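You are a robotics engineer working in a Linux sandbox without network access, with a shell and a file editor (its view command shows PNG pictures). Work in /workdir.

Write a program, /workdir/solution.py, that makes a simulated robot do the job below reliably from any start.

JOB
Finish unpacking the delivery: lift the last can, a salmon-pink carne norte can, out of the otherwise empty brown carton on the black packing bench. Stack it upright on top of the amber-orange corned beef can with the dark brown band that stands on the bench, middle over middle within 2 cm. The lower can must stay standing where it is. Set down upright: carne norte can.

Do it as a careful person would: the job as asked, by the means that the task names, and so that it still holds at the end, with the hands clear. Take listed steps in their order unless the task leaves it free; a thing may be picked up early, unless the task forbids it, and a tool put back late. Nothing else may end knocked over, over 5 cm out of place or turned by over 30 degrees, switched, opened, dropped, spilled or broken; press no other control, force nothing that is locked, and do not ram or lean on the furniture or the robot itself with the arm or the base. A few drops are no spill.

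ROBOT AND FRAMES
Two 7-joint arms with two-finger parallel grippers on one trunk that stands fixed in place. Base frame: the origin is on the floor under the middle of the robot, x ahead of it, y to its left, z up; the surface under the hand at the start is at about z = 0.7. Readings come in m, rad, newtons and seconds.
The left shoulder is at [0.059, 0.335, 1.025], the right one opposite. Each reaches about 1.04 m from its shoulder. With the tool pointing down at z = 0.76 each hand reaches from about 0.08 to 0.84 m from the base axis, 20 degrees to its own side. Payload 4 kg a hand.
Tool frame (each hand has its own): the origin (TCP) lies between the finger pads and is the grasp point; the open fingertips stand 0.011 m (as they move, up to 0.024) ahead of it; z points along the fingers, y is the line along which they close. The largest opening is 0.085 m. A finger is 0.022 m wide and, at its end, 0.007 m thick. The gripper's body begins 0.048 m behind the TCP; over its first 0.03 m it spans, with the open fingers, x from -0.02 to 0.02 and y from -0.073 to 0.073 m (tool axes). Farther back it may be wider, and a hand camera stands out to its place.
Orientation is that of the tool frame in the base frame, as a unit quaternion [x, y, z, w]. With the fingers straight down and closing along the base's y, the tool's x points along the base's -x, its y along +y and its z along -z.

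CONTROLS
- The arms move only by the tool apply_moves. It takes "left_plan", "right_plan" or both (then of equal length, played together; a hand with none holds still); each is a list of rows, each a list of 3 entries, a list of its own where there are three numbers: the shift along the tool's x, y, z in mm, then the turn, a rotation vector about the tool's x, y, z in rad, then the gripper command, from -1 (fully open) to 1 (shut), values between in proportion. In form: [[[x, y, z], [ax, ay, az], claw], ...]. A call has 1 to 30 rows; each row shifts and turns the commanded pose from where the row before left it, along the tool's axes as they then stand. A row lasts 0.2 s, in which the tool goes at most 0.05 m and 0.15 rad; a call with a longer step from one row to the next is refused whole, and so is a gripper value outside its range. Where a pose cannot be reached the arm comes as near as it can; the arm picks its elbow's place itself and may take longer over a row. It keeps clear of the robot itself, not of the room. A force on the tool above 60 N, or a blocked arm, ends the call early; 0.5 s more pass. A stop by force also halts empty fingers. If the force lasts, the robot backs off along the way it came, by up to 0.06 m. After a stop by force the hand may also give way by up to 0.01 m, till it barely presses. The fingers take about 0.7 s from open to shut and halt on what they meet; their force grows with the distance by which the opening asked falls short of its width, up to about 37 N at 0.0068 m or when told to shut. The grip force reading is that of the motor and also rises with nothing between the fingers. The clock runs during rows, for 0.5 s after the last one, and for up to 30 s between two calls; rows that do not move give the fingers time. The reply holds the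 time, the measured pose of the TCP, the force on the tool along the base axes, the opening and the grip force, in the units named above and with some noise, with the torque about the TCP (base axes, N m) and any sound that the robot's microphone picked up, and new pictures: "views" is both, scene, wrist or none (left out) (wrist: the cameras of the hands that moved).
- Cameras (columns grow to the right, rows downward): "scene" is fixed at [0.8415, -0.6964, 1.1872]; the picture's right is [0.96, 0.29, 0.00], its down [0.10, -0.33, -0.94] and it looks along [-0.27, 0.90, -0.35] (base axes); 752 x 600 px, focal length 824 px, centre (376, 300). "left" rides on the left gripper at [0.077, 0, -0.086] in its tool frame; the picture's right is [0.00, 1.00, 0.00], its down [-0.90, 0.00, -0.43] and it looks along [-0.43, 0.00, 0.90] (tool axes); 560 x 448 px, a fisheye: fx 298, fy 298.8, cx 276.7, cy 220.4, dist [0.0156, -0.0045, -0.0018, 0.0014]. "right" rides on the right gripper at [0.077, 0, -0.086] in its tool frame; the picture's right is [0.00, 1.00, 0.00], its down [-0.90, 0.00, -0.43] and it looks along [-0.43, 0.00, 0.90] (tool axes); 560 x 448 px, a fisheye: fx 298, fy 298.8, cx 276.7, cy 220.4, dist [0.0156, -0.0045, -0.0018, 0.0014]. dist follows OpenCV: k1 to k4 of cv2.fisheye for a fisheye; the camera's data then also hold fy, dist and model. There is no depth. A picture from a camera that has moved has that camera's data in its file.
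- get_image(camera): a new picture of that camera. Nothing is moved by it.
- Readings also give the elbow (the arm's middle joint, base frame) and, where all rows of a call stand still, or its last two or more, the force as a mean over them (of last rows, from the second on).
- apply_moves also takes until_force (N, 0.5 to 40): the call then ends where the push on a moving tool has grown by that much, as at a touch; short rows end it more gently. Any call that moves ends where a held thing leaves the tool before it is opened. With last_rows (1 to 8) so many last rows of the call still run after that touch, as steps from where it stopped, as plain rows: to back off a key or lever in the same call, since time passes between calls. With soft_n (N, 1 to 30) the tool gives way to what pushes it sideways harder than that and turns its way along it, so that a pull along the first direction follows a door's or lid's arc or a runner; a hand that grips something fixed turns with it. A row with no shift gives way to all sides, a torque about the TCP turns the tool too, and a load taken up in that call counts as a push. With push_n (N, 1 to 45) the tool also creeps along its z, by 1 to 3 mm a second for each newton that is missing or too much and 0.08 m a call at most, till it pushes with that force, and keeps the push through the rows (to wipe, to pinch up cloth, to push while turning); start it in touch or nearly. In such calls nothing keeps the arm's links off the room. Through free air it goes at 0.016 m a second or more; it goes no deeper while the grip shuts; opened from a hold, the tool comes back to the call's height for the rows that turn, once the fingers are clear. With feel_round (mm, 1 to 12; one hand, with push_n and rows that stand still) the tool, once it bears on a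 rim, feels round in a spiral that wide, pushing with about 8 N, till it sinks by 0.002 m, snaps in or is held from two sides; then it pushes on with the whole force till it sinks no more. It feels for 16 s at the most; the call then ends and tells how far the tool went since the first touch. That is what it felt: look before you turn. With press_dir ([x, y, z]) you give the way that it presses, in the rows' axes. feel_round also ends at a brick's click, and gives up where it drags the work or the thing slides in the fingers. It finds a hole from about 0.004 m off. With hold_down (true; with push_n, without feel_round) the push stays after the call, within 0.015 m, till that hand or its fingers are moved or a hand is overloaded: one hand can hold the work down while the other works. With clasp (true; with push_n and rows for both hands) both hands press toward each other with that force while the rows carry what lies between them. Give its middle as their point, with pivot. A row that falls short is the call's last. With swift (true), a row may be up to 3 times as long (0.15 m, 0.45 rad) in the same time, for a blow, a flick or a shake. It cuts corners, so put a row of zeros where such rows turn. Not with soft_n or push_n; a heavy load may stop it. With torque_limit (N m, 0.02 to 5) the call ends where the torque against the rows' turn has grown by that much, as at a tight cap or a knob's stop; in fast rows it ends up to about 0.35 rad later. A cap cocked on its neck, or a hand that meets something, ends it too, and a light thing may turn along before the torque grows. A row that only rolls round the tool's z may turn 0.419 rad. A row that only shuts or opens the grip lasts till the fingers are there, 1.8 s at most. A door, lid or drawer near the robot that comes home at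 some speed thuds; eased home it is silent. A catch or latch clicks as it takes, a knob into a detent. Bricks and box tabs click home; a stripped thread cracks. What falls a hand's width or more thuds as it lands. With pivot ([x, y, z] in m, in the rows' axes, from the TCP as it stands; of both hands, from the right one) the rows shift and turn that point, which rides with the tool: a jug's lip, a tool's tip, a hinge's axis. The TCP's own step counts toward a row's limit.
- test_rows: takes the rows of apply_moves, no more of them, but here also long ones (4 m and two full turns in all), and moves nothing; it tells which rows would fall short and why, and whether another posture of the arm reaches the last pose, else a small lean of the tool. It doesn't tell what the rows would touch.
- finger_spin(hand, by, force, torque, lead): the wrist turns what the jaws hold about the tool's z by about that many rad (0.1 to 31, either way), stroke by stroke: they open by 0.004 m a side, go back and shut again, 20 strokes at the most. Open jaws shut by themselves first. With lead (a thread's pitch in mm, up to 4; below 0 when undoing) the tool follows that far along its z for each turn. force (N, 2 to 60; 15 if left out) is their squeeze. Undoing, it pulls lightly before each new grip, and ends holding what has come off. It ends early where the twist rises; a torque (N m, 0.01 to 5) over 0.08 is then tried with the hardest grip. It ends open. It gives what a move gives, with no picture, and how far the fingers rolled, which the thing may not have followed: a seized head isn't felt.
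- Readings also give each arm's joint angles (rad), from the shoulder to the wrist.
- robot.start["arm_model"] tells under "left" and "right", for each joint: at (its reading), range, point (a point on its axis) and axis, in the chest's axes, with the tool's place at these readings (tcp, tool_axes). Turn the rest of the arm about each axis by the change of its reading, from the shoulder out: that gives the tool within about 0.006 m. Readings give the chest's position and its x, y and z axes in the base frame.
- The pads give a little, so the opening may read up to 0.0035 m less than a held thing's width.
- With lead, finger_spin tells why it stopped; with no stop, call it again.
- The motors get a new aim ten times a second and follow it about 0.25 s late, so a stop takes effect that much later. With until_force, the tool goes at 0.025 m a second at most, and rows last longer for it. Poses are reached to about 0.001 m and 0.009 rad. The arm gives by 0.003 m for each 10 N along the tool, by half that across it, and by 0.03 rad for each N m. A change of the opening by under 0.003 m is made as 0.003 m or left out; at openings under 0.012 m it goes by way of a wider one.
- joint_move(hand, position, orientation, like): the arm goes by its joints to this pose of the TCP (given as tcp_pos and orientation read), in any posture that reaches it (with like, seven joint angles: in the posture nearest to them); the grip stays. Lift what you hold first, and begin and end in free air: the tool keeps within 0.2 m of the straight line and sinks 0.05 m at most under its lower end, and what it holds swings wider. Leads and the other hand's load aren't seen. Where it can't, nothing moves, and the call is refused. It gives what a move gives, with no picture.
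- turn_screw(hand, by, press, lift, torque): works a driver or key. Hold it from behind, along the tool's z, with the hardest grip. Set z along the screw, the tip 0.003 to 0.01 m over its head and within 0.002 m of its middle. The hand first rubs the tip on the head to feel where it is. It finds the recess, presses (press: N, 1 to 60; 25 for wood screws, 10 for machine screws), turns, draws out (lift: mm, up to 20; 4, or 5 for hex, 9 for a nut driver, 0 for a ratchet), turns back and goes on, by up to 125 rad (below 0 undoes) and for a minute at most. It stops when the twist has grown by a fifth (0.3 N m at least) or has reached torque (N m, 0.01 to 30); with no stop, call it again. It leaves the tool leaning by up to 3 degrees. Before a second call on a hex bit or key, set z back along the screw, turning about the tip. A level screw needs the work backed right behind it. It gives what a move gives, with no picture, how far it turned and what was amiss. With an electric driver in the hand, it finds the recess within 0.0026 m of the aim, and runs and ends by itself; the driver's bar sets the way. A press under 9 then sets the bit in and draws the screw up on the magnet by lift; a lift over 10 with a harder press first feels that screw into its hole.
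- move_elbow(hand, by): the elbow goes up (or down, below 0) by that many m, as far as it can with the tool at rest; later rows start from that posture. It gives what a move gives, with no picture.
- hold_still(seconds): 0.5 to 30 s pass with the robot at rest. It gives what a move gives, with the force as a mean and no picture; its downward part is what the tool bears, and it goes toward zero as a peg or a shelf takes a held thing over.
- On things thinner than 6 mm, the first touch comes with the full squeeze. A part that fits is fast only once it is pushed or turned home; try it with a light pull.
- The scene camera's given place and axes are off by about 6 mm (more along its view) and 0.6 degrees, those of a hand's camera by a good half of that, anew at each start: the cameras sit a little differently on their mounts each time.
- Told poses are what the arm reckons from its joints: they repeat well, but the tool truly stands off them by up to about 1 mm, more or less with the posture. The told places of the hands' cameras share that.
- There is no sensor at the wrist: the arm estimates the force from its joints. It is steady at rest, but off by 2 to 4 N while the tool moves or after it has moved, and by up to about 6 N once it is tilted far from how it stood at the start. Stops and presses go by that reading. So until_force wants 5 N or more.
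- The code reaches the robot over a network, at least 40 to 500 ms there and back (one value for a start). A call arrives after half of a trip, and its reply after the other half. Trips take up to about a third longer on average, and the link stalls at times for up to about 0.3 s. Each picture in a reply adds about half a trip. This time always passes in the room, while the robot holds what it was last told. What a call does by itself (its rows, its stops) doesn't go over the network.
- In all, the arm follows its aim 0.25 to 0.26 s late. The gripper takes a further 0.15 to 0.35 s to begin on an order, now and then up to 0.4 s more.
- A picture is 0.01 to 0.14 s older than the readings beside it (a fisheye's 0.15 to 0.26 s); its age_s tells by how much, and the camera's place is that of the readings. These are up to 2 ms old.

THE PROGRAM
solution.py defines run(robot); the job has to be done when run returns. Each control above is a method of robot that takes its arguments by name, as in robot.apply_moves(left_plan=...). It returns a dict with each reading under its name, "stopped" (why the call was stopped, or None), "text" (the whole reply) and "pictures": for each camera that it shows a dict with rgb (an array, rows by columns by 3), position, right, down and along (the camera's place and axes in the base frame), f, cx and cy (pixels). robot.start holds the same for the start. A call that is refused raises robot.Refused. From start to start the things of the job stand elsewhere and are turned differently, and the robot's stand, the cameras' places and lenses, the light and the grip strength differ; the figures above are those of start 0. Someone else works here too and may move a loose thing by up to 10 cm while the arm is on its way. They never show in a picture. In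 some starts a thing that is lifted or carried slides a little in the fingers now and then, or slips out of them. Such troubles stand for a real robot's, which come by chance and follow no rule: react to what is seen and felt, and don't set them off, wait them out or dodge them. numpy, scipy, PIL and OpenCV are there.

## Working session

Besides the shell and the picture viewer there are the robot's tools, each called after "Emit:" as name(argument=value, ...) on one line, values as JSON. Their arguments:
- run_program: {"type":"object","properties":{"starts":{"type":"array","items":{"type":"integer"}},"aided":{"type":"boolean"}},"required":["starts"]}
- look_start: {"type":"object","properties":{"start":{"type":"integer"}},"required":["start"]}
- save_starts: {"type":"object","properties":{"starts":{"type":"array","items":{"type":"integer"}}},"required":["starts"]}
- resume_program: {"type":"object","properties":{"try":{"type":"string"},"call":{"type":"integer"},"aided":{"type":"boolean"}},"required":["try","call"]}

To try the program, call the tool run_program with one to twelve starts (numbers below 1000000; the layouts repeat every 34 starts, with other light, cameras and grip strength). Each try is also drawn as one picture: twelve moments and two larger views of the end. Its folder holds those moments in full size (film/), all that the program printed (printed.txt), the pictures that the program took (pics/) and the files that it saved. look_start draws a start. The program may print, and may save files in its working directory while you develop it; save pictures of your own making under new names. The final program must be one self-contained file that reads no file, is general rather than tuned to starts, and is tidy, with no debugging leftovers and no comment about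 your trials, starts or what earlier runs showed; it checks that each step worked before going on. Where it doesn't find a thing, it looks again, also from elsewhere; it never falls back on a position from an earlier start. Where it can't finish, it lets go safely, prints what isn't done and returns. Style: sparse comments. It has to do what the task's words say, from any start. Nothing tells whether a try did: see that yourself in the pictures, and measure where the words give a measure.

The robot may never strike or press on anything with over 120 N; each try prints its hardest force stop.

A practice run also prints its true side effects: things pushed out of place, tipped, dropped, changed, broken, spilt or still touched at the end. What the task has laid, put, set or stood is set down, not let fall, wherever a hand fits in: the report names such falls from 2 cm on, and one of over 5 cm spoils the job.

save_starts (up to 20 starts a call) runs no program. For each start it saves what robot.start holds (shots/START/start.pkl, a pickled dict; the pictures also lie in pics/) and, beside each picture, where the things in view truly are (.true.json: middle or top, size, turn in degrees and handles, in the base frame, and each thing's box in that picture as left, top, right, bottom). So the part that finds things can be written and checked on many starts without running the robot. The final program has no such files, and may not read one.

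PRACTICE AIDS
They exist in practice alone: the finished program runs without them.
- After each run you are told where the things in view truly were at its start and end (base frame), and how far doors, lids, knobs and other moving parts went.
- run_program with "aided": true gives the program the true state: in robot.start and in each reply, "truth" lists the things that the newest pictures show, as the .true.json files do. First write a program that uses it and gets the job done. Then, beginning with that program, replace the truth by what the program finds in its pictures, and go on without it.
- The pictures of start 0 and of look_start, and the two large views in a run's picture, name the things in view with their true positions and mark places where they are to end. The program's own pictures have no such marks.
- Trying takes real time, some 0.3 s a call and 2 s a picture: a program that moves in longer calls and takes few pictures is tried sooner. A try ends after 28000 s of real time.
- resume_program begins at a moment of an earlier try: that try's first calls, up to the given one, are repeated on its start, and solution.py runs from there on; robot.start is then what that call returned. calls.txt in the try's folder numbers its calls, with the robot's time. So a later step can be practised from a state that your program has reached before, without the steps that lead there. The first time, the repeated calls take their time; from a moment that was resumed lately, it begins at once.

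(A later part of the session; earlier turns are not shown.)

Emit:
run_program(starts=[2040,2041,2042,2044,2046,2047,2049,2050,2053,2054,2056,2059])

```text
start 2040: the program ran to its end; ended at 79 s after 41 calls; force stops 0; side effects: none; picture: runs/028_start2040/film.png
truly, at the start (base frame, m): carne norte can middle [0.883, -0.042, 0.748], turned -90.0 degrees; corned beef can middle [0.691, 0.021, 0.744], turned 109.0 degrees; corn chip bag middle [0.698, 0.345, 0.887], turned 101.0 degrees; snack carton right flap middle [0.762, 0.206, 0.843], turned to 184.0 degrees (shut 0.0, open 130.0); corn chip bag middle [0.696, 0.355, 0.846], turned 90.0 degrees; can carton left flap middle [0.838, 0.148, 0.904], turned to 118.0 degrees (shut 0.0, open 130.0); cheese puff bag middle [0.681, 0.438, 0.877], turned -97.0 degrees; cracker bag middle [0.713, 0.37, 0.813], turned -76.0 degrees; choco bite bag middle [0.714, 0.303, 0.751], turned -82.0 degrees; tomato sardine can middle [0.56, -0.18, 0.744], turned -90.0 degrees; can carton front flap middle [0.744, -0.05, 0.833], turned to 252.0 degrees (shut 0.0, open 130.0); snack carton front flap middle [0.616, 0.443, 0.792], turned to 250.0 degrees (shut 0.0, open 130.0); choco bite bag middle [0.843, 0.305, 0.876], turned -107.0 degrees; cheese puff bag middle [0.815, 0.346, 0.846], turned 85.0 degrees; choco bite bag middle [0.824, 0.417, 0.912], turned 128.0 degrees; corn chip bag middle [0.823, 0.317, 0.779], turned -94.0 degrees
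truly, at the end (base frame, m): carne norte can middle [0.69, 0.021, 0.828], turned -107.0 degrees; corned beef can middle [0.691, 0.021, 0.744], turned 110.0 degrees; corn chip bag middle [0.698, 0.345, 0.887], turned 101.0 degrees; can carton front flap middle [0.744, -0.05, 0.833], turned to 252.0 degrees (shut 0.0, open 130.0); can carton left flap middle [0.838, 0.149, 0.904], turned to 118.0 degrees (shut 0.0, open 130.0); snack carton right flap middle [0.762, 0.206, 0.843], turned to 184.0 degrees (shut 0.0, open 130.0); corn chip bag middle [0.696, 0.355, 0.846], turned 90.0 degrees; cheese puff bag middle [0.681, 0.438, 0.877], turned -97.0 degrees; can carton back flap middle [0.944, -0.021, 0.916], turned to 106.0 degrees (shut 0.0, open 130.0); cracker bag middle [0.713, 0.37, 0.813], turned -76.0 degrees; choco bite bag middle [0.843, 0.305, 0.876], turned -107.0 degrees; cheese puff bag middle [0.815, 0.346, 0.846], turned 85.0 degrees; choco bite bag middle [0.714, 0.303, 0.751], turned -82.0 degrees; choco bite bag middle [0.824, 0.417, 0.912], turned 128.0 degrees; can carton middle [0.84, -0.055, 0.786], turned -90.0 degrees; snack carton front flap middle [0.616, 0.443, 0.792], turned to 250.0 degrees (shut 0.0, open 130.0)
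truly, parts that move: snack carton right flap turns from 0 (shut) to 130 (open) degrees: 184 at the start, 184 to 184 on the way, 184 at the end; can carton left flap turns from 0 (shut) to 130 (open) degrees: 118 at the start, 118 to 118 on the way, 118 at the end; can carton front flap turns from 0 (shut) to 130 (open) degrees: 252 at the start, 252 to 252 on the way, 252 at the end; snack carton front flap turns from 0 (shut) to 130 (open) degrees: 250 at the start, 250 to 250 on the way, 250 at the end; can carton right flap turns from 0 (shut) to 130 (open) degrees: 232 at the start, 232 to 232 on the way, 232 at the end; can carton back flap turns from 0 (shut) to 130 (open) degrees: 106 at the start, 106 to 106 on the way, 106 at the end
Done: the carne norte can stands on the corned beef can.

start 2041: the program ran to its end; ended at 127 s after 62 calls; force stops 0; side effects: none; picture: runs/028_start2041/film.png
truly, at the start (base frame, m): carne norte can middle [0.933, 0.008, 0.748], turned -90.0 degrees; corned beef can middle [0.618, 0.152, 0.744], turned 54.0 degrees; tomato sardine can middle [0.61, -0.13, 0.744], turned -90.0 degrees; corn chip bag middle [0.748, 0.395, 0.887], turned 101.0 degrees; corn chip bag middle [0.746, 0.405, 0.846], turned 90.0 degrees; snack carton right flap middle [0.812, 0.256, 0.843], turned to 184.0 degrees (shut 0.0, open 130.0); cheese puff bag middle [0.731, 0.488, 0.877], turned -97.0 degrees; cracker bag middle [0.763, 0.42, 0.813], turned -76.0 degrees; snack carton front flap middle [0.666, 0.493, 0.792], turned to 250.0 degrees (shut 0.0, open 130.0); choco bite bag middle [0.764, 0.352, 0.751], turned -82.0 degrees; can carton left flap middle [0.888, 0.198, 0.904], turned to 118.0 degrees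 (shut 0.0, open 130.0); can carton front flap middle [0.794, 0.0, 0.833], turned to 252.0 degrees (shut 0.0, open 130.0); mackerel can middle [0.565, 0.54, 0.744], turned -71.0 degrees; choco bite bag middle [0.893, 0.355, 0.876], turned -107.0 degrees; cheese puff bag middle [0.865, 0.396, 0.846], turned 85.0 degrees
truly, at the end (base frame, m): carne norte can middle [0.617, 0.152, 0.828], turned -49.0 degrees; corned beef can middle [0.618, 0.152, 0.744], turned 54.0 degrees; snack carton right flap middle [0.812, 0.256, 0.843], turned to 184.0 degrees (shut 0.0, open 130.0); can carton front flap middle [0.794, 0.0, 0.833], turned to 252.0 degrees (shut 0.0, open 130.0); tomato sardine can middle [0.61, -0.13, 0.744], turned -90.0 degrees; can carton left flap middle [0.888, 0.198, 0.904], turned to 118.0 degrees (shut 0.0, open 130.0); corn chip bag middle [0.748, 0.395, 0.887], turned 101.0 degrees; corn chip bag middle [0.746, 0.405, 0.846], turned 90.0 degrees; choco bite bag middle [0.764, 0.352, 0.751], turned -82.0 degrees; cracker bag middle [0.763, 0.42, 0.813], turned -76.0 degrees; choco bite bag middle [0.893, 0.355, 0.876], turned -107.0 degrees; cheese puff bag middle [0.731, 0.488, 0.877], turned -97.0 degrees; cheese puff bag middle [0.865, 0.396, 0.846], turned 85.0 degrees; can carton right flap middle [0.917, -0.183, 0.838], turned to 232.0 degrees (shut 0.0, open 130.0); cracker bag middle [0.773, 0.396, 0.736], turned -106.0 degrees; can carton middle [0.89, -0.005, 0.786], turned -90.0 degrees
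truly, parts that move: snack carton right flap turns from 0 (shut) to 130 (open) degrees: 184 at the start, 184 to 184 on the way, 184 at the end; snack carton front flap turns from 0 (shut) to 130 (open) degrees: 250 at the start, 250 to 250 on the way, 250 at the end; can carton left flap turns from 0 (shut) to 130 (open) degrees: 118 at the start, 118 to 118 on the way, 118 at the end; can carton front flap turns from 0 (shut) to 130 (open) degrees: 252 at the start, 252 to 252 on the way, 252 at the end; can carton right flap turns from 0 (shut) to 130 (open) degrees: 232 at the start, 232 to 232 on the way, 232 at the end; can carton back flap turns from 0 (shut) to 130 (open) degrees: 106 at the start, 106 to 106 on the way, 106 at the end
Done: the carne norte can stands on the corned beef can.

start 2042: the program ran to its end; ended at 80 s after 41 calls; force stops 0; side effects: none; picture: runs/028_start2042/film.png
truly, at the start (base frame, m): carne norte can middle [0.883, -0.042, 0.748], turned -90.0 degrees; corned beef can middle [0.585, 0.124, 0.744], turned 100.0 degrees; corn chip bag middle [0.698, 0.345, 0.887], turned 101.0 degrees; corn chip bag middle [0.696, 0.355, 0.846], turned 90.0 degrees; snack carton right flap middle [0.762, 0.206, 0.843], turned to 184.0 degrees (shut 0.0, open 130.0); cheese puff bag middle [0.681, 0.438, 0.877], turned -97.0 degrees; cracker bag middle [0.713, 0.37, 0.813], turned -76.0 degrees; snack carton front flap middle [0.616, 0.443, 0.792], turned to 250.0 degrees (shut 0.0, open 130.0); tomato sardine can middle [0.56, -0.18, 0.744], turned -90.0 degrees; choco bite bag middle [0.714, 0.303, 0.751], turned -82.0 degrees; can carton left flap middle [0.838, 0.148, 0.904], turned to 118.0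 degrees (shut 0.0, open 130.0); choco bite bag middle [0.843, 0.305, 0.876], turned -107.0 degrees; cheese puff bag middle [0.815, 0.346, 0.846], turned 85.0 degrees; choco bite bag middle [0.703, 0.484, 0.839], turned 169.0 degrees; cracker bag middle [0.723, 0.346, 0.736], turned -106.0 degrees; corn chip bag middle [0.717, 0.422, 0.774], turned 154.0 degrees
truly, at the end (base frame, m): carne norte can middle [0.584, 0.123, 0.828], turned -100.0 degrees; corned beef can middle [0.584, 0.124, 0.744], turned 100.0 degrees; corn chip bag middle [0.698, 0.345, 0.887], turned 101.0 degrees; snack carton right flap middle [0.762, 0.206, 0.843], turned to 184.0 degrees (shut 0.0, open 130.0); corn chip bag middle [0.696, 0.355, 0.846], turned 90.0 degrees; can carton left flap middle [0.838, 0.148, 0.904], turned to 118.0 degrees (shut 0.0, open 130.0); cheese puff bag middle [0.681, 0.438, 0.877], turned -97.0 degrees; can carton front flap middle [0.744, -0.05, 0.833], turned to 252.0 degrees (shut 0.0, open 130.0); snack carton front flap middle [0.616, 0.443, 0.792], turned to 250.0 degrees (shut 0.0, open 130.0); cracker bag middle [0.713, 0.37, 0.813], turned -76.0 degrees; wafer bag middle [0.684, 0.544, 0.896], turned -101.0 degrees; choco bite bag middle [0.703, 0.484, 0.839], turned 169.0 degrees; mackerel can middle [0.515, 0.49, 0.744], turned -71.0 degrees; choco bite bag middle [0.843, 0.305, 0.876], turned -107.0 degrees; choco bite bag middle [0.714, 0.303, 0.751], turned -82.0 degrees; corn chip bag middle [0.717, 0.422, 0.774], turned 154.0 degrees
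truly, parts that move: snack carton right flap turns from 0 (shut) to 130 (open) degrees: 184 at the start, 184 to 184 on the way, 184 at the end; snack carton front flap turns from 0 (shut) to 130 (open) degrees: 250 at the start, 250 to 250 on the way, 250 at the end; can carton left flap turns from 0 (shut) to 130 (open) degrees: 118 at the start, 118 to 118 on the way, 118 at the end; can carton front flap turns from 0 (shut) to 130 (open) degrees: 252 at the start, 252 to 252 on the way, 252 at the end; can carton right flap turns from 0 (shut) to 130 (open) degrees: 232 at the start, 232 to 232 on the way, 232 at the end; can carton back flap turns from 0 (shut) to 130 (open) degrees: 106 at the start, 106 to 106 on the way, 106 at the end
Done: the carne norte can stands on the corned beef can.

start 2044: the program ran to its end; ended at 84 s after 42 calls; force stops 0; side effects: none; picture: runs/028_start2044/film.png
truly, at the start (base frame, m): carne norte can middle [0.883, -0.042, 0.748], turned -90.0 degrees; corned beef can middle [0.587, 0.128, 0.744], turned 10.0 degrees; corn chip bag middle [0.698, 0.345, 0.887], turned 101.0 degrees; corn chip bag middle [0.696, 0.355, 0.846], turned 90.0 degrees; tomato sardine can middle [0.56, -0.18, 0.744], turned -90.0 degrees; snack carton right flap middle [0.762, 0.206, 0.843], turned to 184.0 degrees (shut 0.0, open 130.0); cheese puff bag middle [0.681, 0.438, 0.877], turned -97.0 degrees; can carton front flap middle [0.744, -0.05, 0.833], turned to 252.0 degrees (shut 0.0, open 130.0); cracker bag middle [0.713, 0.37, 0.813], turned -76.0 degrees; snack carton front flap middle [0.616, 0.443, 0.792], turned to 250.0 degrees (shut 0.0, open 130.0); choco bite bag middle [0.714, 0.303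, 0.751], turned -82.0 degrees; can carton left flap middle [0.838, 0.148, 0.904], turned to 118.0 degrees (shut 0.0, open 130.0); choco bite bag middle [0.843, 0.305, 0.876], turned -107.0 degrees; cheese puff bag middle [0.815, 0.346, 0.846], turned 85.0 degrees; mackerel can middle [0.515, 0.49, 0.744], turned -71.0 degrees; choco bite bag middle [0.824, 0.417, 0.912], turned 128.0 degrees
truly, at the end (base frame, m): carne norte can middle [0.586, 0.128, 0.828], turned -100.0 degrees; corned beef can middle [0.586, 0.128, 0.744], turned 10.0 degrees; corn chip bag middle [0.698, 0.345, 0.887], turned 101.0 degrees; snack carton right flap middle [0.762, 0.206, 0.843], turned to 184.0 degrees (shut 0.0, open 130.0); corn chip bag middle [0.696, 0.355, 0.846], turned 90.0 degrees; cheese puff bag middle [0.681, 0.438, 0.877], turned -97.0 degrees; can carton left flap middle [0.838, 0.148, 0.904], turned to 118.0 degrees (shut 0.0, open 130.0); snack carton front flap middle [0.616, 0.443, 0.792], turned to 250.0 degrees (shut 0.0, open 130.0); can carton front flap middle [0.744, -0.05, 0.833], turned to 252.0 degrees (shut 0.0, open 130.0); cracker bag middle [0.713, 0.37, 0.813], turned -76.0 degrees; wafer bag middle [0.684, 0.544, 0.896], turned -101.0 degrees; choco bite bag middle [0.703, 0.484, 0.839], turned 169.0 degrees; mackerel can middle [0.515, 0.49, 0.744], turned -71.0 degrees; choco bite bag middle [0.843, 0.305, 0.876], turned -107.0 degrees; choco bite bag middle [0.714, 0.303, 0.751], turned -82.0 degrees; cheese puff bag middle [0.815, 0.346, 0.846], turned 85.0 degrees
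truly, parts that move: snack carton right flap turns from 0 (shut) to 130 (open) degrees: 184 at the start, 184 to 184 on the way, 184 at the end; can carton front flap turns from 0 (shut) to 130 (open) degrees: 252 at the start, 252 to 252 on the way, 252 at the end; snack carton front flap turns from 0 (shut) to 130 (open) degrees: 250 at the start, 250 to 250 on the way, 250 at the end; can carton left flap turns from 0 (shut) to 130 (open) degrees: 118 at the start, 118 to 118 on the way, 118 at the end; can carton right flap turns from 0 (shut) to 130 (open) degrees: 232 at the start, 232 to 232 on the way, 232 at the end; can carton back flap turns from 0 (shut) to 130 (open) degrees: 106 at the start, 106 to 106 on the way, 106 at the end
Done: the carne norte can stands on the corned beef can.

start 2046: the program ran to its end; ended at 103 s after 42 calls; force stops 0; side effects: none; picture: runs/028_start2046/film.png
truly, at the start (base frame, m): carne norte can middle [0.883, -0.092, 0.748], turned -90.0 degrees; corned beef can middle [0.573, 0.158, 0.744], turned 15.0 degrees; corn chip bag middle [0.698, 0.295, 0.887], turned 101.0 degrees; cheese puff bag middle [0.681, 0.388, 0.877], turned -97.0 degrees; corn chip bag middle [0.696, 0.305, 0.846], turned 90.0 degrees; snack carton front flap middle [0.616, 0.393, 0.792], turned to 250.0 degrees (shut 0.0, open 130.0); cracker bag middle [0.713, 0.32, 0.813], turned -76.0 degrees; wafer bag middle [0.684, 0.494, 0.896], turned -101.0 degrees; mackerel can middle [0.515, 0.44, 0.744], turned -71.0 degrees; tomato sardine can middle [0.56, -0.23, 0.744], turned -90.0 degrees; snack carton right flap middle [0.762, 0.156, 0.843], turned to 184.0 degrees (shut 0.0, open 130.0); milk candy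 bag middle [0.699, 0.502, 0.863], turned -14.0 degrees; choco bite bag middle [0.714, 0.253, 0.751], turned -82.0 degrees; can carton front flap middle [0.744, -0.1, 0.833], turned to 252.0 degrees (shut 0.0, open 130.0); choco bite bag middle [0.824, 0.367, 0.912], turned 128.0 degrees; cheese puff bag middle [0.815, 0.296, 0.846], turned 85.0 degrees
truly, at the end (base frame, m): carne norte can middle [0.571, 0.157, 0.828], turned -100.0 degrees; corned beef can middle [0.572, 0.157, 0.744], turned 15.0 degrees; corn chip bag middle [0.698, 0.295, 0.887], turned 101.0 degrees; corn chip bag middle [0.696, 0.305, 0.846], turned 90.0 degrees; snack carton right flap middle [0.762, 0.156, 0.843], turned to 184.0 degrees (shut 0.0, open 130.0); cheese puff bag middle [0.681, 0.388, 0.877], turned -97.0 degrees; snack carton front flap middle [0.616, 0.393, 0.792], turned to 250.0 degrees (shut 0.0, open 130.0); can carton left flap middle [0.838, 0.098, 0.904], turned to 118.0 degrees (shut 0.0, open 130.0); wafer bag middle [0.684, 0.494, 0.896], turned -101.0 degrees; cracker bag middle [0.713, 0.32, 0.813], turned -76.0 degrees; mackerel can middle [0.515, 0.44, 0.744], turned -71.0 degrees; choco bite bag middle [0.703, 0.434, 0.839], turned 169.0 degrees; choco bite bag middle [0.714, 0.253, 0.751], turned -82.0 degrees; choco bite bag middle [0.843, 0.255, 0.876], turned -107.0 degrees; milk candy bag middle [0.699, 0.502, 0.863], turned -14.0 degrees; cheese puff bag middle [0.815, 0.296, 0.846], turned 85.0 degrees
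truly, parts that move: snack carton front flap turns from 0 (shut) to 130 (open) degrees: 250 at the start, 250 to 250 on the way, 250 at the end; snack carton right flap turns from 0 (shut) to 130 (open) degrees: 184 at the start, 184 to 184 on the way, 184 at the end; can carton front flap turns from 0 (shut) to 130 (open) degrees: 252 at the start, 252 to 252 on the way, 252 at the end; can carton left flap turns from 0 (shut) to 130 (open) degrees: 118 at the start, 118 to 118 on the way, 118 at the end; can carton right flap turns from 0 (shut) to 130 (open) degrees: 232 at the start, 232 to 232 on the way, 232 at the end; can carton back flap turns from 0 (shut) to 130 (open) degrees: 106 at the start, 106 to 106 on the way, 106 at the end
Done: the carne norte can stands on the corned beef can.

start 2047: the program ran to its end; ended at 106 s after 42 calls; force stops 0; side effects: none; picture: runs/028_start2047/film.png
truly, at the start (base frame, m): carne norte can middle [0.883, -0.042, 0.748], turned -90.0 degrees; corned beef can middle [0.678, -0.131, 0.744], turned 109.0 degrees; snack carton right flap middle [0.762, 0.206, 0.843], turned to 184.0 degrees (shut 0.0, open 130.0); corn chip bag middle [0.698, 0.345, 0.887], turned 101.0 degrees; tomato sardine can middle [0.56, -0.18, 0.744], turned -90.0 degrees; can carton front flap middle [0.744, -0.049, 0.833], turned to 252.0 degrees (shut 0.0, open 130.0); can carton left flap middle [0.838, 0.149, 0.904], turned to 118.0 degrees (shut 0.0, open 130.0); corn chip bag middle [0.696, 0.355, 0.846], turned 90.0 degrees; choco bite bag middle [0.714, 0.303, 0.751], turned -82.0 degrees; cracker bag middle [0.713, 0.371, 0.813], turned -76.0 degrees; cheese puff bag middle [0.681, 0.438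, 0.877], turned -97.0 degrees; choco bite bag middle [0.843, 0.306, 0.876], turned -107.0 degrees; snack carton front flap middle [0.616, 0.443, 0.792], turned to 250.0 degrees (shut 0.0, open 130.0); cheese puff bag middle [0.815, 0.346, 0.846], turned 85.0 degrees; can carton right flap middle [0.867, -0.232, 0.838], turned to 232.0 degrees (shut 0.0, open 130.0); corn chip bag middle [0.823, 0.317, 0.779], turned -94.0 degrees
truly, at the end (base frame, m): carne norte can middle [0.676, -0.13, 0.828], turned -109.0 degrees; corned beef can middle [0.677, -0.13, 0.744], turned 110.0 degrees; can carton front flap middle [0.744, -0.049, 0.833], turned to 252.0 degrees (shut 0.0, open 130.0); can carton left flap middle [0.838, 0.149, 0.904], turned to 118.0 degrees (shut 0.0, open 130.0); snack carton right flap middle [0.762, 0.206, 0.843], turned to 184.0 degrees (shut 0.0, open 130.0); can carton right flap middle [0.867, -0.232, 0.838], turned to 232.0 degrees (shut 0.0, open 130.0); tomato sardine can middle [0.56, -0.18, 0.744], turned -90.0 degrees; can carton back flap middle [0.944, -0.021, 0.916], turned to 106.0 degrees (shut 0.0, open 130.0); can carton middle [0.84, -0.055, 0.786], turned -90.0 degrees; corn chip bag middle [0.698, 0.345, 0.887], turned 101.0 degrees; afritada can middle [1.021, -0.141, 1.03], turned -142.0 degrees; chili sardine can middle [1.019, -0.085, 1.034], turned 48.0 degrees; meat loaf can middle [1.02, -0.196, 1.03], turned -15.0 degrees; spanish sardine can middle [1.021, -0.141, 0.946], turned -40.0 degrees; corn oil sardine can middle [1.019, -0.085, 0.946], turned -82.0 degrees; corn chip bag middle [0.696, 0.355, 0.846], turned 90.0 degrees
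truly, parts that move: snack carton right flap turns from 0 (shut) to 130 (open) degrees: 184 at the start, 184 to 184 on the way, 184 at the end; can carton front flap turns from 0 (shut) to 130 (open) degrees: 252 at the start, 252 to 252 on the way, 252 at the end; can carton left flap turns from 0 (shut) to 130 (open) degrees: 118 at the start, 118 to 118 on the way, 118 at the end; snack carton front flap turns from 0 (shut) to 130 (open) degrees: 250 at the start, 250 to 250 on the way, 250 at the end; can carton right flap turns from 0 (shut) to 130 (open) degrees: 232 at the start, 232 to 232 on the way, 232 at the end; can carton back flap turns from 0 (shut) to 130 (open) degrees: 106 at the start, 106 to 106 on the way, 106 at the end
Done: the carne norte can stands on the corned beef can.

start 2049: the program ran to its end; ended at 105 s after 54 calls; force stops 0; side effects: none; picture: runs/028_start2049/film.png
truly, at the start (base frame, m): carne norte can middle [0.883, 0.008, 0.748], turned -90.0 degrees; corned beef can middle [0.505, 0.03, 0.744], turned 9.0 degrees; tomato sardine can middle [0.56, -0.13, 0.744], turned -90.0 degrees; corn chip bag middle [0.698, 0.395, 0.887], turned 101.0 degrees; corn chip bag middle [0.696, 0.405, 0.846], turned 90.0 degrees; snack carton right flap middle [0.762, 0.256, 0.843], turned to 184.0 degrees (shut 0.0, open 130.0); cheese puff bag middle [0.681, 0.488, 0.877], turned -97.0 degrees; cracker bag middle [0.713, 0.421, 0.813], turned -76.0 degrees; can carton front flap middle [0.744, 0.001, 0.833], turned to 252.0 degrees (shut 0.0, open 130.0); choco bite bag middle [0.714, 0.353, 0.751], turned -82.0 degrees; snack carton front flap middle [0.616, 0.493, 0.792], turned to 250.0 degrees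 (shut 0.0, open 130.0); can carton left flap middle [0.838, 0.199, 0.904], turned to 118.0 degrees (shut 0.0, open 130.0); cracker bag middle [0.723, 0.396, 0.736], turned -106.0 degrees; choco bite bag middle [0.843, 0.356, 0.876], turned -107.0 degrees; can carton right flap middle [0.867, -0.182, 0.838], turned to 232.0 degrees (shut 0.0, open 130.0); cheese puff bag middle [0.815, 0.396, 0.846], turned 85.0 degrees
truly, at the end (base frame, m): carne norte can middle [0.501, 0.03, 0.828], turned -76.0 degrees; corned beef can middle [0.502, 0.03, 0.744], turned 9.0 degrees; tomato sardine can middle [0.56, -0.13, 0.744], turned -90.0 degrees; can carton front flap middle [0.744, 0.001, 0.833], turned to 252.0 degrees (shut 0.0, open 130.0); snack carton right flap middle [0.762, 0.256, 0.843], turned to 184.0 degrees (shut 0.0, open 130.0); can carton left flap middle [0.838, 0.199, 0.904], turned to 118.0 degrees (shut 0.0, open 130.0); corn chip bag middle [0.698, 0.395, 0.887], turned 101.0 degrees; can carton middle [0.84, -0.005, 0.786], turned -90.0 degrees; can carton right flap middle [0.867, -0.182, 0.838], turned to 232.0 degrees (shut 0.0, open 130.0)
truly, parts that move: snack carton right flap turns from 0 (shut) to 130 (open) degrees: 184 at the start, 184 to 184 on the way, 184 at the end; can carton front flap turns from 0 (shut) to 130 (open) degrees: 252 at the start, 252 to 252 on the way, 252 at the end; snack carton front flap turns from 0 (shut) to 130 (open) degrees: 250 at the start, 250 to 250 on the way, 250 at the end; can carton left flap turns from 0 (shut) to 130 (open) degrees: 118 at the start, 118 to 118 on the way, 118 at the end; can carton right flap turns from 0 (shut) to 130 (open) degrees: 232 at the start, 232 to 232 on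 the way, 232 at the end; can carton back flap turns from 0 (shut) to 130 (open) degrees: 106 at the start, 106 to 106 on the way, 106 at the end
Done: the carne norte can stands on the corned beef can.

start 2050: the program ran to its end; ended at 85 s after 41 calls; force stops 0; side effects: none; picture: runs/028_start2050/film.png
truly, at the start (base frame, m): carne norte can middle [0.883, -0.142, 0.748], turned -90.0 degrees; corned beef can middle [0.466, 0.077, 0.744], turned -44.0 degrees; tomato sardine can middle [0.56, -0.28, 0.744], turned -90.0 degrees; can carton front flap middle [0.744, -0.15, 0.833], turned to 252.0 degrees (shut 0.0, open 130.0); corn chip bag middle [0.698, 0.245, 0.887], turned 101.0 degrees; corn chip bag middle [0.696, 0.255, 0.846], turned 90.0 degrees; cheese puff bag middle [0.681, 0.338, 0.877], turned -97.0 degrees; snack carton front flap middle [0.616, 0.343, 0.792], turned to 250.0 degrees (shut 0.0, open 130.0); cracker bag middle [0.713, 0.27, 0.813], turned -76.0 degrees; snack carton right flap middle [0.762, 0.106, 0.843], turned to 184.0 degrees (shut 0.0, open 130.0); can carton left flap middle [0.838, 0.048, 0.904], turned to 118.0 degrees (shut 0.0, open 130.0); mackerel can middle [0.515, 0.39, 0.744], turned -71.0 degrees; wafer bag middle [0.684, 0.444, 0.896], turned -101.0 degrees; can carton right flap middle [0.867, -0.333, 0.838], turned to 232.0 degrees (shut 0.0, open 130.0); choco bite bag middle [0.702, 0.384, 0.839], turned 169.0 degrees; can carton middle [0.84, -0.155, 0.786], turned -90.0 degrees
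truly, at the end (base frame, m): carne norte can middle [0.466, 0.076, 0.828], turned -39.0 degrees; corned beef can middle [0.466, 0.077, 0.744], turned -44.0 degrees; cheese puff bag middle [0.681, 0.338, 0.877], turned -97.0 degrees; corn chip bag middle [0.698, 0.245, 0.887], turned 101.0 degrees; snack carton front flap middle [0.616, 0.343, 0.792], turned to 250.0 degrees (shut 0.0, open 130.0); mackerel can middle [0.515, 0.39, 0.744], turned -71.0 degrees; corn chip bag middle [0.696, 0.255, 0.846], turned 90.0 degrees; wafer bag middle [0.684, 0.444, 0.896], turned -101.0 degrees; choco bite bag middle [0.702, 0.384, 0.839], turned 169.0 degrees; snack carton right flap middle [0.762, 0.106, 0.843], turned to 184.0 degrees (shut 0.0, open 130.0); cracker bag middle [0.713, 0.27, 0.813], turned -76.0 degrees; milk candy bag middle [0.699, 0.452, 0.863], turned -14.0 degrees; corn chip bag middle [0.717, 0.322, 0.774], turned 154.0 degrees; choco bite bag middle [0.714, 0.203, 0.751], turned -82.0 degrees; can carton left flap middle [0.838, 0.049, 0.904], turned to 118.0 degrees (shut 0.0, open 130.0); prawn cracker bag middle [0.716, 0.435, 0.803], turned 104.0 degrees
truly, parts that move: can carton front flap turns from 0 (shut) to 130 (open) degrees: 252 at the start, 252 to 252 on the way, 252 at the end; snack carton front flap turns from 0 (shut) to 130 (open) degrees: 250 at the start, 250 to 250 on the way, 250 at the end; snack carton right flap turns from 0 (shut) to 130 (open) degrees: 184 at the start, 184 to 184 on the way, 184 at the end; can carton left flap turns from 0 (shut) to 130 (open) degrees: 118 at the start, 118 to 118 on the way, 118 at the end; can carton right flap turns from 0 (shut) to 130 (open) degrees: 232 at the start, 232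 to 232 on the way, 232 at the end; can carton back flap turns from 0 (shut) to 130 (open) degrees: 106 at the start, 106 to 106 on the way, 106 at the end
Done: the carne norte can stands on the corned beef can.

start 2053: the program ran to its end; ended at 91 s after 41 calls; force stops 0; side effects: none; picture: runs/028_start2053/film.png
truly, at the start (base frame, m): carne norte can middle [0.883, -0.042, 0.748], turned -90.0 degrees; corned beef can middle [0.487, -0.048, 0.744], turned -7.0 degrees; corn chip bag middle [0.698, 0.345, 0.887], turned 101.0 degrees; corn chip bag middle [0.696, 0.355, 0.846], turned 90.0 degrees; snack carton right flap middle [0.762, 0.206, 0.843], turned to 184.0 degrees (shut 0.0, open 130.0); tomato sardine can middle [0.56, -0.18, 0.744], turned -90.0 degrees; cheese puff bag middle [0.681, 0.438, 0.877], turned -97.0 degrees; cracker bag middle [0.713, 0.37, 0.813], turned -76.0 degrees; can carton left flap middle [0.838, 0.148, 0.904], turned to 118.0 degrees (shut 0.0, open 130.0); snack carton front flap middle [0.616, 0.443, 0.792], turned to 250.0 degrees (shut 0.0, open 130.0); choco bite bag middle [0.714, 0.303, 0.751], turned -82.0 degrees; choco bite bag middle [0.843, 0.305, 0.876], turned -107.0 degrees; can carton front flap middle [0.744, -0.05, 0.833], turned to 252.0 degrees (shut 0.0, open 130.0); cheese puff bag middle [0.815, 0.346, 0.846], turned 85.0 degrees; choco bite bag middle [0.824, 0.417, 0.912], turned 128.0 degrees; wafer bag middle [0.684, 0.544, 0.896], turned -101.0 degrees
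truly, at the end (base frame, m): carne norte can middle [0.486, -0.048, 0.828], turned -104.0 degrees; corned beef can middle [0.487, -0.048, 0.744], turned -7.0 degrees; tomato sardine can middle [0.56, -0.18, 0.744], turned -90.0 degrees; can carton front flap middle [0.744, -0.05, 0.833], turned to 252.0 degrees (shut 0.0, open 130.0); corn chip bag middle [0.698, 0.345, 0.887], turned 101.0 degrees; snack carton right flap middle [0.762, 0.206, 0.843], turned to 184.0 degrees (shut 0.0, open 130.0); corn chip bag middle [0.696, 0.355, 0.846], turned 90.0 degrees; cheese puff bag middle [0.681, 0.438, 0.877], turned -97.0 degrees; can carton left flap middle [0.838, 0.148, 0.904], turned to 118.0 degrees (shut 0.0, open 130.0); cracker bag middle [0.713, 0.37, 0.813], turned -76.0 degrees; choco bite bag middle [0.714, 0.303, 0.751], turned -82.0 degrees; snack carton front flap middle [0.616, 0.443, 0.792], turned to 250.0 degrees (shut 0.0, open 130.0); cracker bag middle [0.723, 0.346, 0.736], turned -106.0 degrees; choco bite bag middle [0.843, 0.305, 0.876], turned -107.0 degrees; can carton middle [0.84, -0.055, 0.786], turned -90.0 degrees; cheese puff bag middle [0.815, 0.346, 0.846], turned 85.0 degrees
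truly, parts that move: snack carton right flap turns from 0 (shut) to 130 (open) degrees: 184 at the start, 184 to 184 on the way, 184 at the end; can carton left flap turns from 0 (shut) to 130 (open) degrees: 118 at the start, 118 to 118 on the way, 118 at the end; snack carton front flap turns from 0 (shut) to 130 (open) degrees: 250 at the start, 250 to 250 on the way, 250 at the end; can carton front flap turns from 0 (shut) to 130 (open) degrees: 252 at the start, 252 to 252 on the way, 252 at the end; can carton right flap turns from 0 (shut) to 130 (open) degrees: 232 at the start, 232 to 232 on the way, 232 at the end; can carton back flap turns from 0 (shut) to 130 (open) degrees: 106 at the start, 106 to 106 on the way, 106 at the end
Done: the carne norte can stands on the corned beef can.

start 2054: the program ran to its end; ended at 80 s after 41 calls; force stops 0; side effects: none; picture: runs/028_start2054/film.png
truly, at the start (base frame, m): carne norte can middle [0.883, -0.042, 0.748], turned -90.0 degrees; corned beef can middle [0.496, -0.07, 0.744], turned 47.0 degrees; tomato sardine can middle [0.56, -0.18, 0.744], turned -90.0 degrees; corn chip bag middle [0.698, 0.345, 0.887], turned 101.0 degrees; can carton right flap middle [0.867, -0.233, 0.838], turned to 232.0 degrees (shut 0.0, open 130.0); can carton front flap middle [0.744, -0.05, 0.833], turned to 252.0 degrees (shut 0.0, open 130.0); corn chip bag middle [0.696, 0.355, 0.846], turned 90.0 degrees; snack carton right flap middle [0.762, 0.206, 0.843], turned to 184.0 degrees (shut 0.0, open 130.0); cheese puff bag middle [0.681, 0.438, 0.877], turned -97.0 degrees; can carton left flap middle [0.838, 0.148, 0.904], turned to 118.0 degrees (shut 0.0, open 130.0);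 cracker bag middle [0.713, 0.37, 0.813], turned -76.0 degrees
truly, at the end (base frame, m): carne norte can middle [0.495, -0.07, 0.828], turned -105.0 degrees; corned beef can middle [0.496, -0.07, 0.744], turned 48.0 degrees; tomato sardine can middle [0.56, -0.18, 0.744], turned -90.0 degrees; can carton front flap middle [0.744, -0.05, 0.833], turned to 252.0 degrees (shut 0.0, open 130.0); corn chip bag middle [0.698, 0.345, 0.887], turned 101.0 degrees; snack carton right flap middle [0.762, 0.206, 0.843], turned to 184.0 degrees (shut 0.0, open 130.0); corn chip bag middle [0.696, 0.355, 0.846], turned 90.0 degrees; can carton left flap middle [0.838, 0.148, 0.904], turned to 118.0 degrees (shut 0.0, open 130.0); cracker bag middle [0.713, 0.37, 0.813], turned -76.0 degrees; cheese puff bag middle [0.681, 0.438, 0.877], turned -97.0 degrees; choco bite bag middle [0.714, 0.303, 0.751], turned -82.0 degrees; snack carton front flap middle [0.616, 0.443, 0.792], turned to 250.0 degrees (shut 0.0, open 130.0); can carton middle [0.84, -0.055, 0.786], turned -90.0 degrees; choco bite bag middle [0.843, 0.305, 0.876], turned -107.0 degrees; can carton right flap middle [0.867, -0.233, 0.838], turned to 232.0 degrees (shut 0.0, open 130.0); cracker bag middle [0.723, 0.346, 0.736], turned -106.0 degrees
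truly, parts that move: can carton right flap turns from 0 (shut) to 130 (open) degrees: 232 at the start, 232 to 232 on the way, 232 at the end; can carton front flap turns from 0 (shut) to 130 (open) degrees: 252 at the start, 252 to 252 on the way, 252 at the end; snack carton right flap turns from 0 (shut) to 130 (open) degrees: 184 at the start, 184 to 184 on the way, 184 at the end; can carton left flap turns from 0 (shut) to 130 (open) degrees: 118 at the start, 118 to 118 on the way, 118 at the end; snack carton front flap turns from 0 (shut) to 130 (open) degrees: 250 at the start, 250 to 250 on the way, 250 at the end; can carton back flap turns from 0 (shut) to 130 (open) degrees: 106 at the start, 106 to 106 on the way, 106 at the end
Done: the carne norte can stands on the corned beef can.

start 2056: the program ran to its end; ended at 86 s after 42 calls; force stops 0; side effects: none; picture: runs/028_start2056/film.png
truly, at the start (base frame, m): carne norte can middle [0.883, -0.042, 0.748], turned -90.0 degrees; corned beef can middle [0.672, -0.164, 0.744], turned -49.0 degrees; tomato sardine can middle [0.56, -0.18, 0.744], turned -90.0 degrees; can carton front flap middle [0.744, -0.05, 0.833], turned to 252.0 degrees (shut 0.0, open 130.0); corn chip bag middle [0.698, 0.345, 0.887], turned 101.0 degrees; snack carton right flap middle [0.762, 0.206, 0.843], turned to 184.0 degrees (shut 0.0, open 130.0); corn chip bag middle [0.696, 0.355, 0.846], turned 90.0 degrees; can carton left flap middle [0.838, 0.148, 0.904], turned to 118.0 degrees (shut 0.0, open 130.0); can carton right flap middle [0.867, -0.233, 0.838], turned to 232.0 degrees (shut 0.0, open 130.0); cheese puff bag middle [0.681, 0.438, 0.877], turned -97.0 degrees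; cracker bag middle [0.713, 0.37, 0.813], turned -76.0 degrees
truly, at the end (base frame, m): carne norte can middle [0.671, -0.164, 0.828], turned -110.0 degrees; corned beef can middle [0.672, -0.164, 0.744], turned -49.0 degrees; can carton front flap middle [0.744, -0.05, 0.833], turned to 252.0 degrees (shut 0.0, open 130.0); can carton right flap middle [0.867, -0.233, 0.838], turned to 232.0 degrees (shut 0.0, open 130.0); can carton left flap middle [0.838, 0.148, 0.904], turned to 118.0 degrees (shut 0.0, open 130.0); tomato sardine can middle [0.56, -0.18, 0.744], turned -90.0 degrees; snack carton right flap middle [0.762, 0.206, 0.843], turned to 184.0 degrees (shut 0.0, open 130.0); can carton back flap middle [0.944, -0.021, 0.916], turned to 106.0 degrees (shut 0.0, open 130.0); can carton middle [0.84, -0.055, 0.786], turned -90.0 degrees; meat loaf can middle [1.02, -0.196, 1.03], turned -15.0 degrees; afritada can middle [1.021, -0.141, 1.03], turned -142.0 degrees; chili sardine can middle [1.019, -0.085, 1.034], turned 48.0 degrees; smoked sardine can middle [1.02, -0.196, 0.946], turned -152.0 degrees; spanish sardine can middle [1.021, -0.141, 0.946], turned -40.0 degrees; corn chip bag middle [0.698, 0.345, 0.887], turned 101.0 degrees; corn oil sardine can middle [1.019, -0.085, 0.946], turned -82.0 degrees
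truly, parts that move: can carton front flap turns from 0 (shut) to 130 (open) degrees: 252 at the start, 252 to 252 on the way, 252 at the end; snack carton right flap turns from 0 (shut) to 130 (open) degrees: 184 at the start, 184 to 184 on the way, 184 at the end; can carton left flap turns from 0 (shut) to 130 (open) degrees: 118 at the start, 118 to 118 on the way, 118 at the end; can carton right flap turns from 0 (shut) to 130 (open) degrees: 232 at the start, 232 to 232 on the way, 232 at the end; snack carton front flap turns from 0 (shut) to 130 (open) degrees: 250 at the start, 250 to 250 on the way, 250 at the end; can carton back flap turns from 0 (shut) to 130 (open) degrees: 106 at the start, 106 to 106 on the way, 106 at the end
Done: the carne norte can stands on the corned beef can.

start 2059: the program ran to its end; ended at 170 s after 82 calls; force stops 0; side effects: none; picture: runs/028_start2059/film.png
truly, at the start (base frame, m): carne norte can middle [0.883, -0.042, 0.748], turned -90.0 degrees; corned beef can middle [0.661, -0.167, 0.744], turned 165.0 degrees; tomato sardine can middle [0.56, -0.18, 0.744], turned -90.0 degrees; corn chip bag middle [0.698, 0.345, 0.887], turned 101.0 degrees; snack carton right flap middle [0.762, 0.206, 0.843], turned to 184.0 degrees (shut 0.0, open 130.0); corn chip bag middle [0.696, 0.355, 0.846], turned 90.0 degrees; can carton left flap middle [0.838, 0.148, 0.904], turned to 118.0 degrees (shut 0.0, open 130.0); can carton front flap middle [0.744, -0.05, 0.833], turned to 252.0 degrees (shut 0.0, open 130.0); cracker bag middle [0.713, 0.37, 0.813], turned -76.0 degrees; cheese puff bag middle [0.681, 0.438, 0.877], turned -97.0 degrees; choco bite bag middle [0.843, 0.305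, 0.876], turned -107.0 degrees; snack carton front flap middle [0.616, 0.443, 0.792], turned to 250.0 degrees (shut 0.0, open 130.0); cheese puff bag middle [0.815, 0.346, 0.846], turned 85.0 degrees; can carton right flap middle [0.867, -0.233, 0.838], turned to 232.0 degrees (shut 0.0, open 130.0); corn chip bag middle [0.823, 0.317, 0.779], turned -94.0 degrees; choco bite bag middle [0.824, 0.417, 0.912], turned 128.0 degrees
truly, at the end (base frame, m): carne norte can middle [0.659, -0.167, 0.828], turned -66.0 degrees; corned beef can middle [0.66, -0.167, 0.744], turned 164.0 degrees; can carton front flap middle [0.744, -0.05, 0.833], turned to 252.0 degrees (shut 0.0, open 130.0); can carton right flap middle [0.867, -0.233, 0.838], turned to 232.0 degrees (shut 0.0, open 130.0); tomato sardine can middle [0.56, -0.18, 0.744], turned -90.0 degrees; can carton back flap middle [0.944, -0.021, 0.916], turned to 106.0 degrees (shut 0.0, open 130.0); can carton middle [0.84, -0.055, 0.786], turned -90.0 degrees; meat loaf can middle [1.02, -0.196, 1.03], turned -15.0 degrees; afritada can middle [1.021, -0.141, 1.03], turned -142.0 degrees; smoked sardine can middle [1.02, -0.196, 0.946], turned -152.0 degrees; chili sardine can middle [1.019, -0.085, 1.034], turned 48.0 degrees; spanish sardine can middle [1.021, -0.141, 0.946], turned -40.0 degrees; corn oil sardine can middle [1.019, -0.085, 0.946], turned -82.0 degrees; can carton left flap middle [0.838, 0.148, 0.904], turned to 118.0 degrees (shut 0.0, open 130.0); menudo can middle [1.02, -0.03, 1.03], turned -112.0 degrees; hot sardine can middle [1.02, -0.03, 0.946], turned -98.0 degrees
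truly, parts that move: snack carton right flap turns from 0 (shut) to 130 (open) degrees: 184 at the start, 184 to 184 on the way, 184 at the end; can carton left flap turns from 0 (shut) to 130 (open) degrees: 118 at the start, 118 to 118 on the way, 118 at the end; can carton front flap turns from 0 (shut) to 130 (open) degrees: 252 at the start, 252 to 252 on the way, 252 at the end; snack carton front flap turns from 0 (shut) to 130 (open) degrees: 250 at the start, 250 to 250 on the way, 250 at the end; can carton right flap turns from 0 (shut) to 130 (open) degrees: 232 at the start, 232 to 232 on the way, 232 at the end; can carton back flap turns from 0 (shut) to 130 (open) degrees: 106 at the start, 106 to 106 on the way, 106 at the end
Done: the carne norte can stands on the corned beef can.
```

View /workdir/runs/028_start2059/film.png

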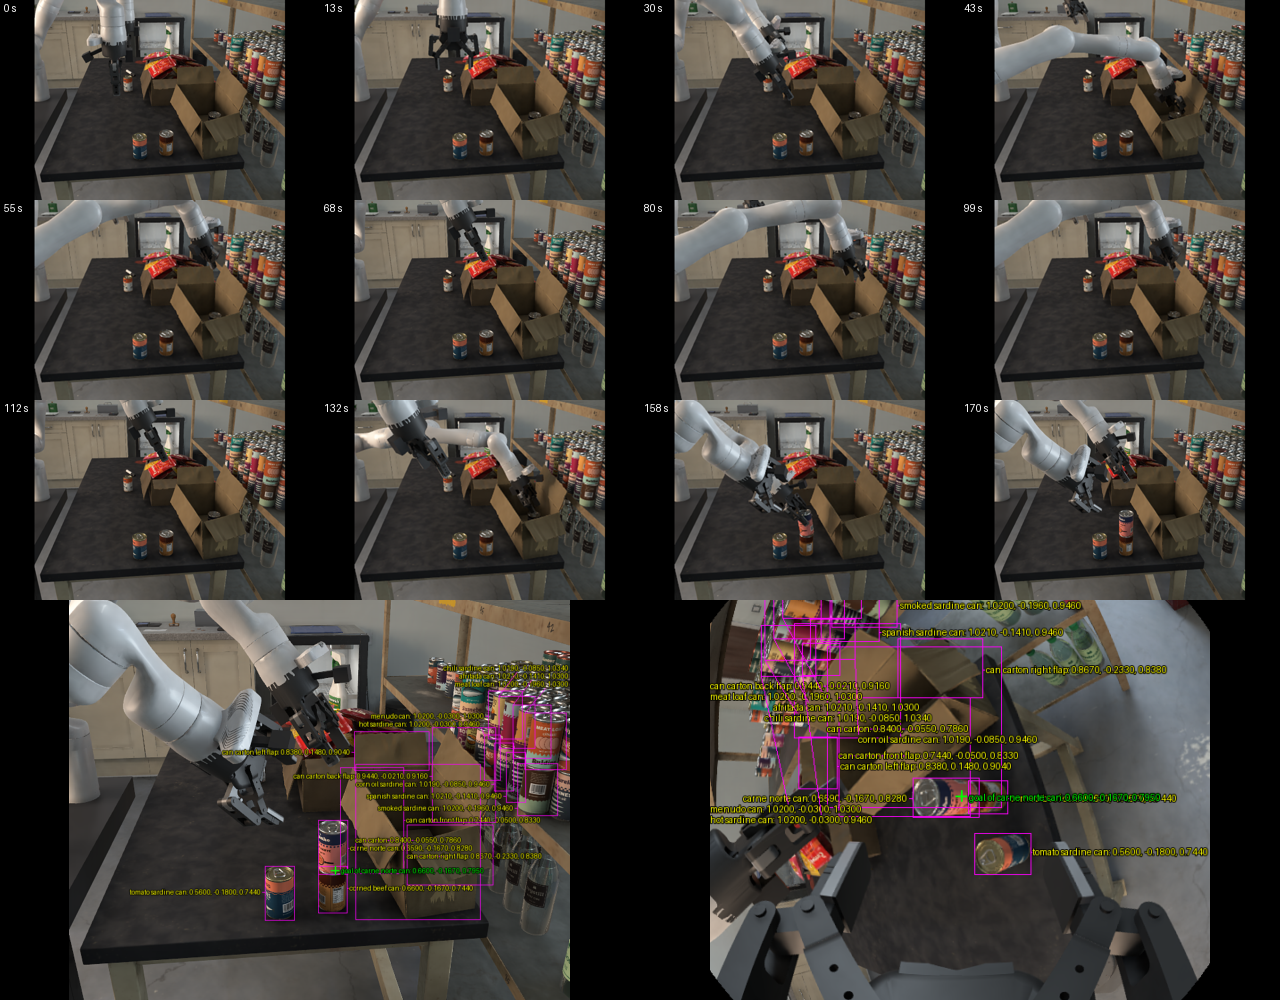

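```bash
cd /workdir; for s in 2040 2041 2049 2059; do echo "== $s"; awk '{d=$2-p; p=$2; printf "%s:%s%.1f ", $1, substr($4,1,1), d}' runs/028_start$s/calls.txt; echo; ls runs/028_start$s/pics | grep png | sed 's/.png//' | tr '\n' ' '; echo; done
```

```text
== 2040
1:a2.4 2:j5.0 3:j4.7 4:g0.1 5:g0.1 6:j5.0 7:j4.4 8:g0.1 9:g0.1 10:g0.1 11:a6.3 12:g0.1 13:g0.1 14:a4.6 15:g0.1 16:a7.6 17:g0.1 18:a3.6 19:g0.1 20:g0.2 21:a2.4 22:a3.9 23:g0.1 24:a2.2 25:a2.6 26:a2.7 27:g0.1 28:g0.2 29:a1.9 30:g0.1 31:g0.2 32:a1.8 33:a3.0 34:a1.2 35:a1.7 36:a1.8 37:a1.3 38:a2.2 39:a2.2 40:g0.0 41:a2.3 
000_left 000_right 000_scene 005_left 006_right 010_left 011_right 012_scene 015_right 016_left 018_right 021_right 023_right 024_right 028_right 034_right 035_left 037_right 038_left 049_right 
== 2041
1:a2.3 2:j5.2 3:a1.6 4:j4.5 5:g0.1 6:g0.1 7:j4.9 8:j4.4 9:g0.1 10:g0.1 11:g0.1 12:a6.1 13:g0.1 14:g0.1 15:a6.1 16:g0.0 17:a7.8 18:g0.0 19:a3.6 20:g0.0 21:g0.2 22:a2.5 23:a2.2 24:a3.4 25:a2.7 26:a1.6 27:j3.6 28:j4.6 29:g0.1 30:g0.1 31:g0.0 32:a6.1 33:g0.0 34:g0.1 35:a6.0 36:g0.1 37:a7.7 38:g0.1 39:a3.5 40:g0.0 41:g0.2 42:a2.5 43:a4.1 44:g0.1 45:a2.1 46:a3.2 47:a3.5 48:g0.1 49:g0.2 50:a2.0 51:g0.1 52:g0.2 53:a1.8 54:a2.9 55:a1.2 56:a1.8 57:a1.7 58:a1.1 59:a2.2 60:a2.1 61:g0.1 62:a2.2 
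000_left 000_right 000_scene 007_left 008_right 012_left 013_right 014_scene 017_left 018_right 021_left 024_left 026_left 027_left 038_left 039_right 040_scene 043_left 044_right 047_left 050_left 052_left 053_left 057_left 063_left 064_right 066_left 067_right 078_left 
== 2049
1:a3.0 2:j5.4 3:a2.2 4:j4.8 5:g0.1 6:g0.2 7:j5.1 8:j4.5 9:g0.2 10:g0.2 11:g0.2 12:a6.8 13:g0.1 14:g0.2 15:a5.8 16:g0.1 17:a8.0 18:g0.1 19:a3.6 20:g0.2 21:g0.3 22:a2.5 23:a4.1 24:g0.1 25:a2.8 26:a3.3 27:a2.8 28:g0.1 29:g0.4 30:a2.9 31:g0.1 32:g0.3 33:a2.0 34:a1.2 35:a1.3 36:a1.7 37:a1.2 38:a2.1 39:a1.8 40:a1.7 41:a1.6 42:a1.3 43:g0.1 44:g0.3 45:a2.0 46:a2.7 47:a1.2 48:a1.8 49:a1.8 50:a1.3 51:a2.2 52:a2.2 53:g0.2 54:a2.3 
000_left 000_right 000_scene 007_left 008_right 012_left 013_right 014_scene 017_left 018_right 021_left 024_left 026_left 027_left 031_left 037_left 038_right 040_left 041_right 055_left 056_right 068_left 
== 2059
1:a2.4 2:j4.8 3:a1.5 4:j4.6 5:g0.0 6:g0.1 7:j5.1 8:j4.4 9:g0.0 10:g0.2 11:g0.1 12:a6.3 13:g0.1 14:g0.1 15:a5.2 16:g0.0 17:a8.1 18:g0.0 19:a3.5 20:g0.1 21:g0.2 22:a2.5 23:a3.1 24:a2.7 25:j4.7 26:a2.8 27:a1.5 28:j3.5 29:g0.1 30:g0.1 31:g0.1 32:a6.3 33:g0.0 34:g0.2 35:a5.2 36:g0.1 37:a7.8 38:g0.0 39:a3.5 40:g0.1 41:g0.2 42:a2.5 43:a1.8 44:a3.4 45:j4.6 46:a2.6 47:a1.6 48:j3.5 49:g0.0 50:g0.2 51:g0.1 52:a7.2 53:g0.0 54:g0.2 55:a4.9 56:g0.1 57:a7.8 58:g0.1 59:a3.5 60:g0.0 61:g0.3 62:a2.5 63:a4.0 64:g0.0 65:a2.0 66:a3.0 67:a2.8 68:g0.0 69:g0.2 70:a2.0 71:g0.1 72:g0.2 73:a1.8 74:a2.8 75:a1.2 76:a1.8 77:a1.7 78:a1.5 79:a2.3 80:a2.2 81:g0.0 82:a2.3 
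000_left 000_right 000_scene 007_left 008_right 012_left 013_right 014_scene 017_right 018_left 021_right 024_right 026_right 027_right 039_left 040_right 041_scene 044_right 045_left 048_right 051_right 053_right 054_right 065_left 066_right 067_scene 070_left 071_right 073_left 076_left 078_left 079_left 083_left 088_left 089_right 091_left 092_right 103_left 
```

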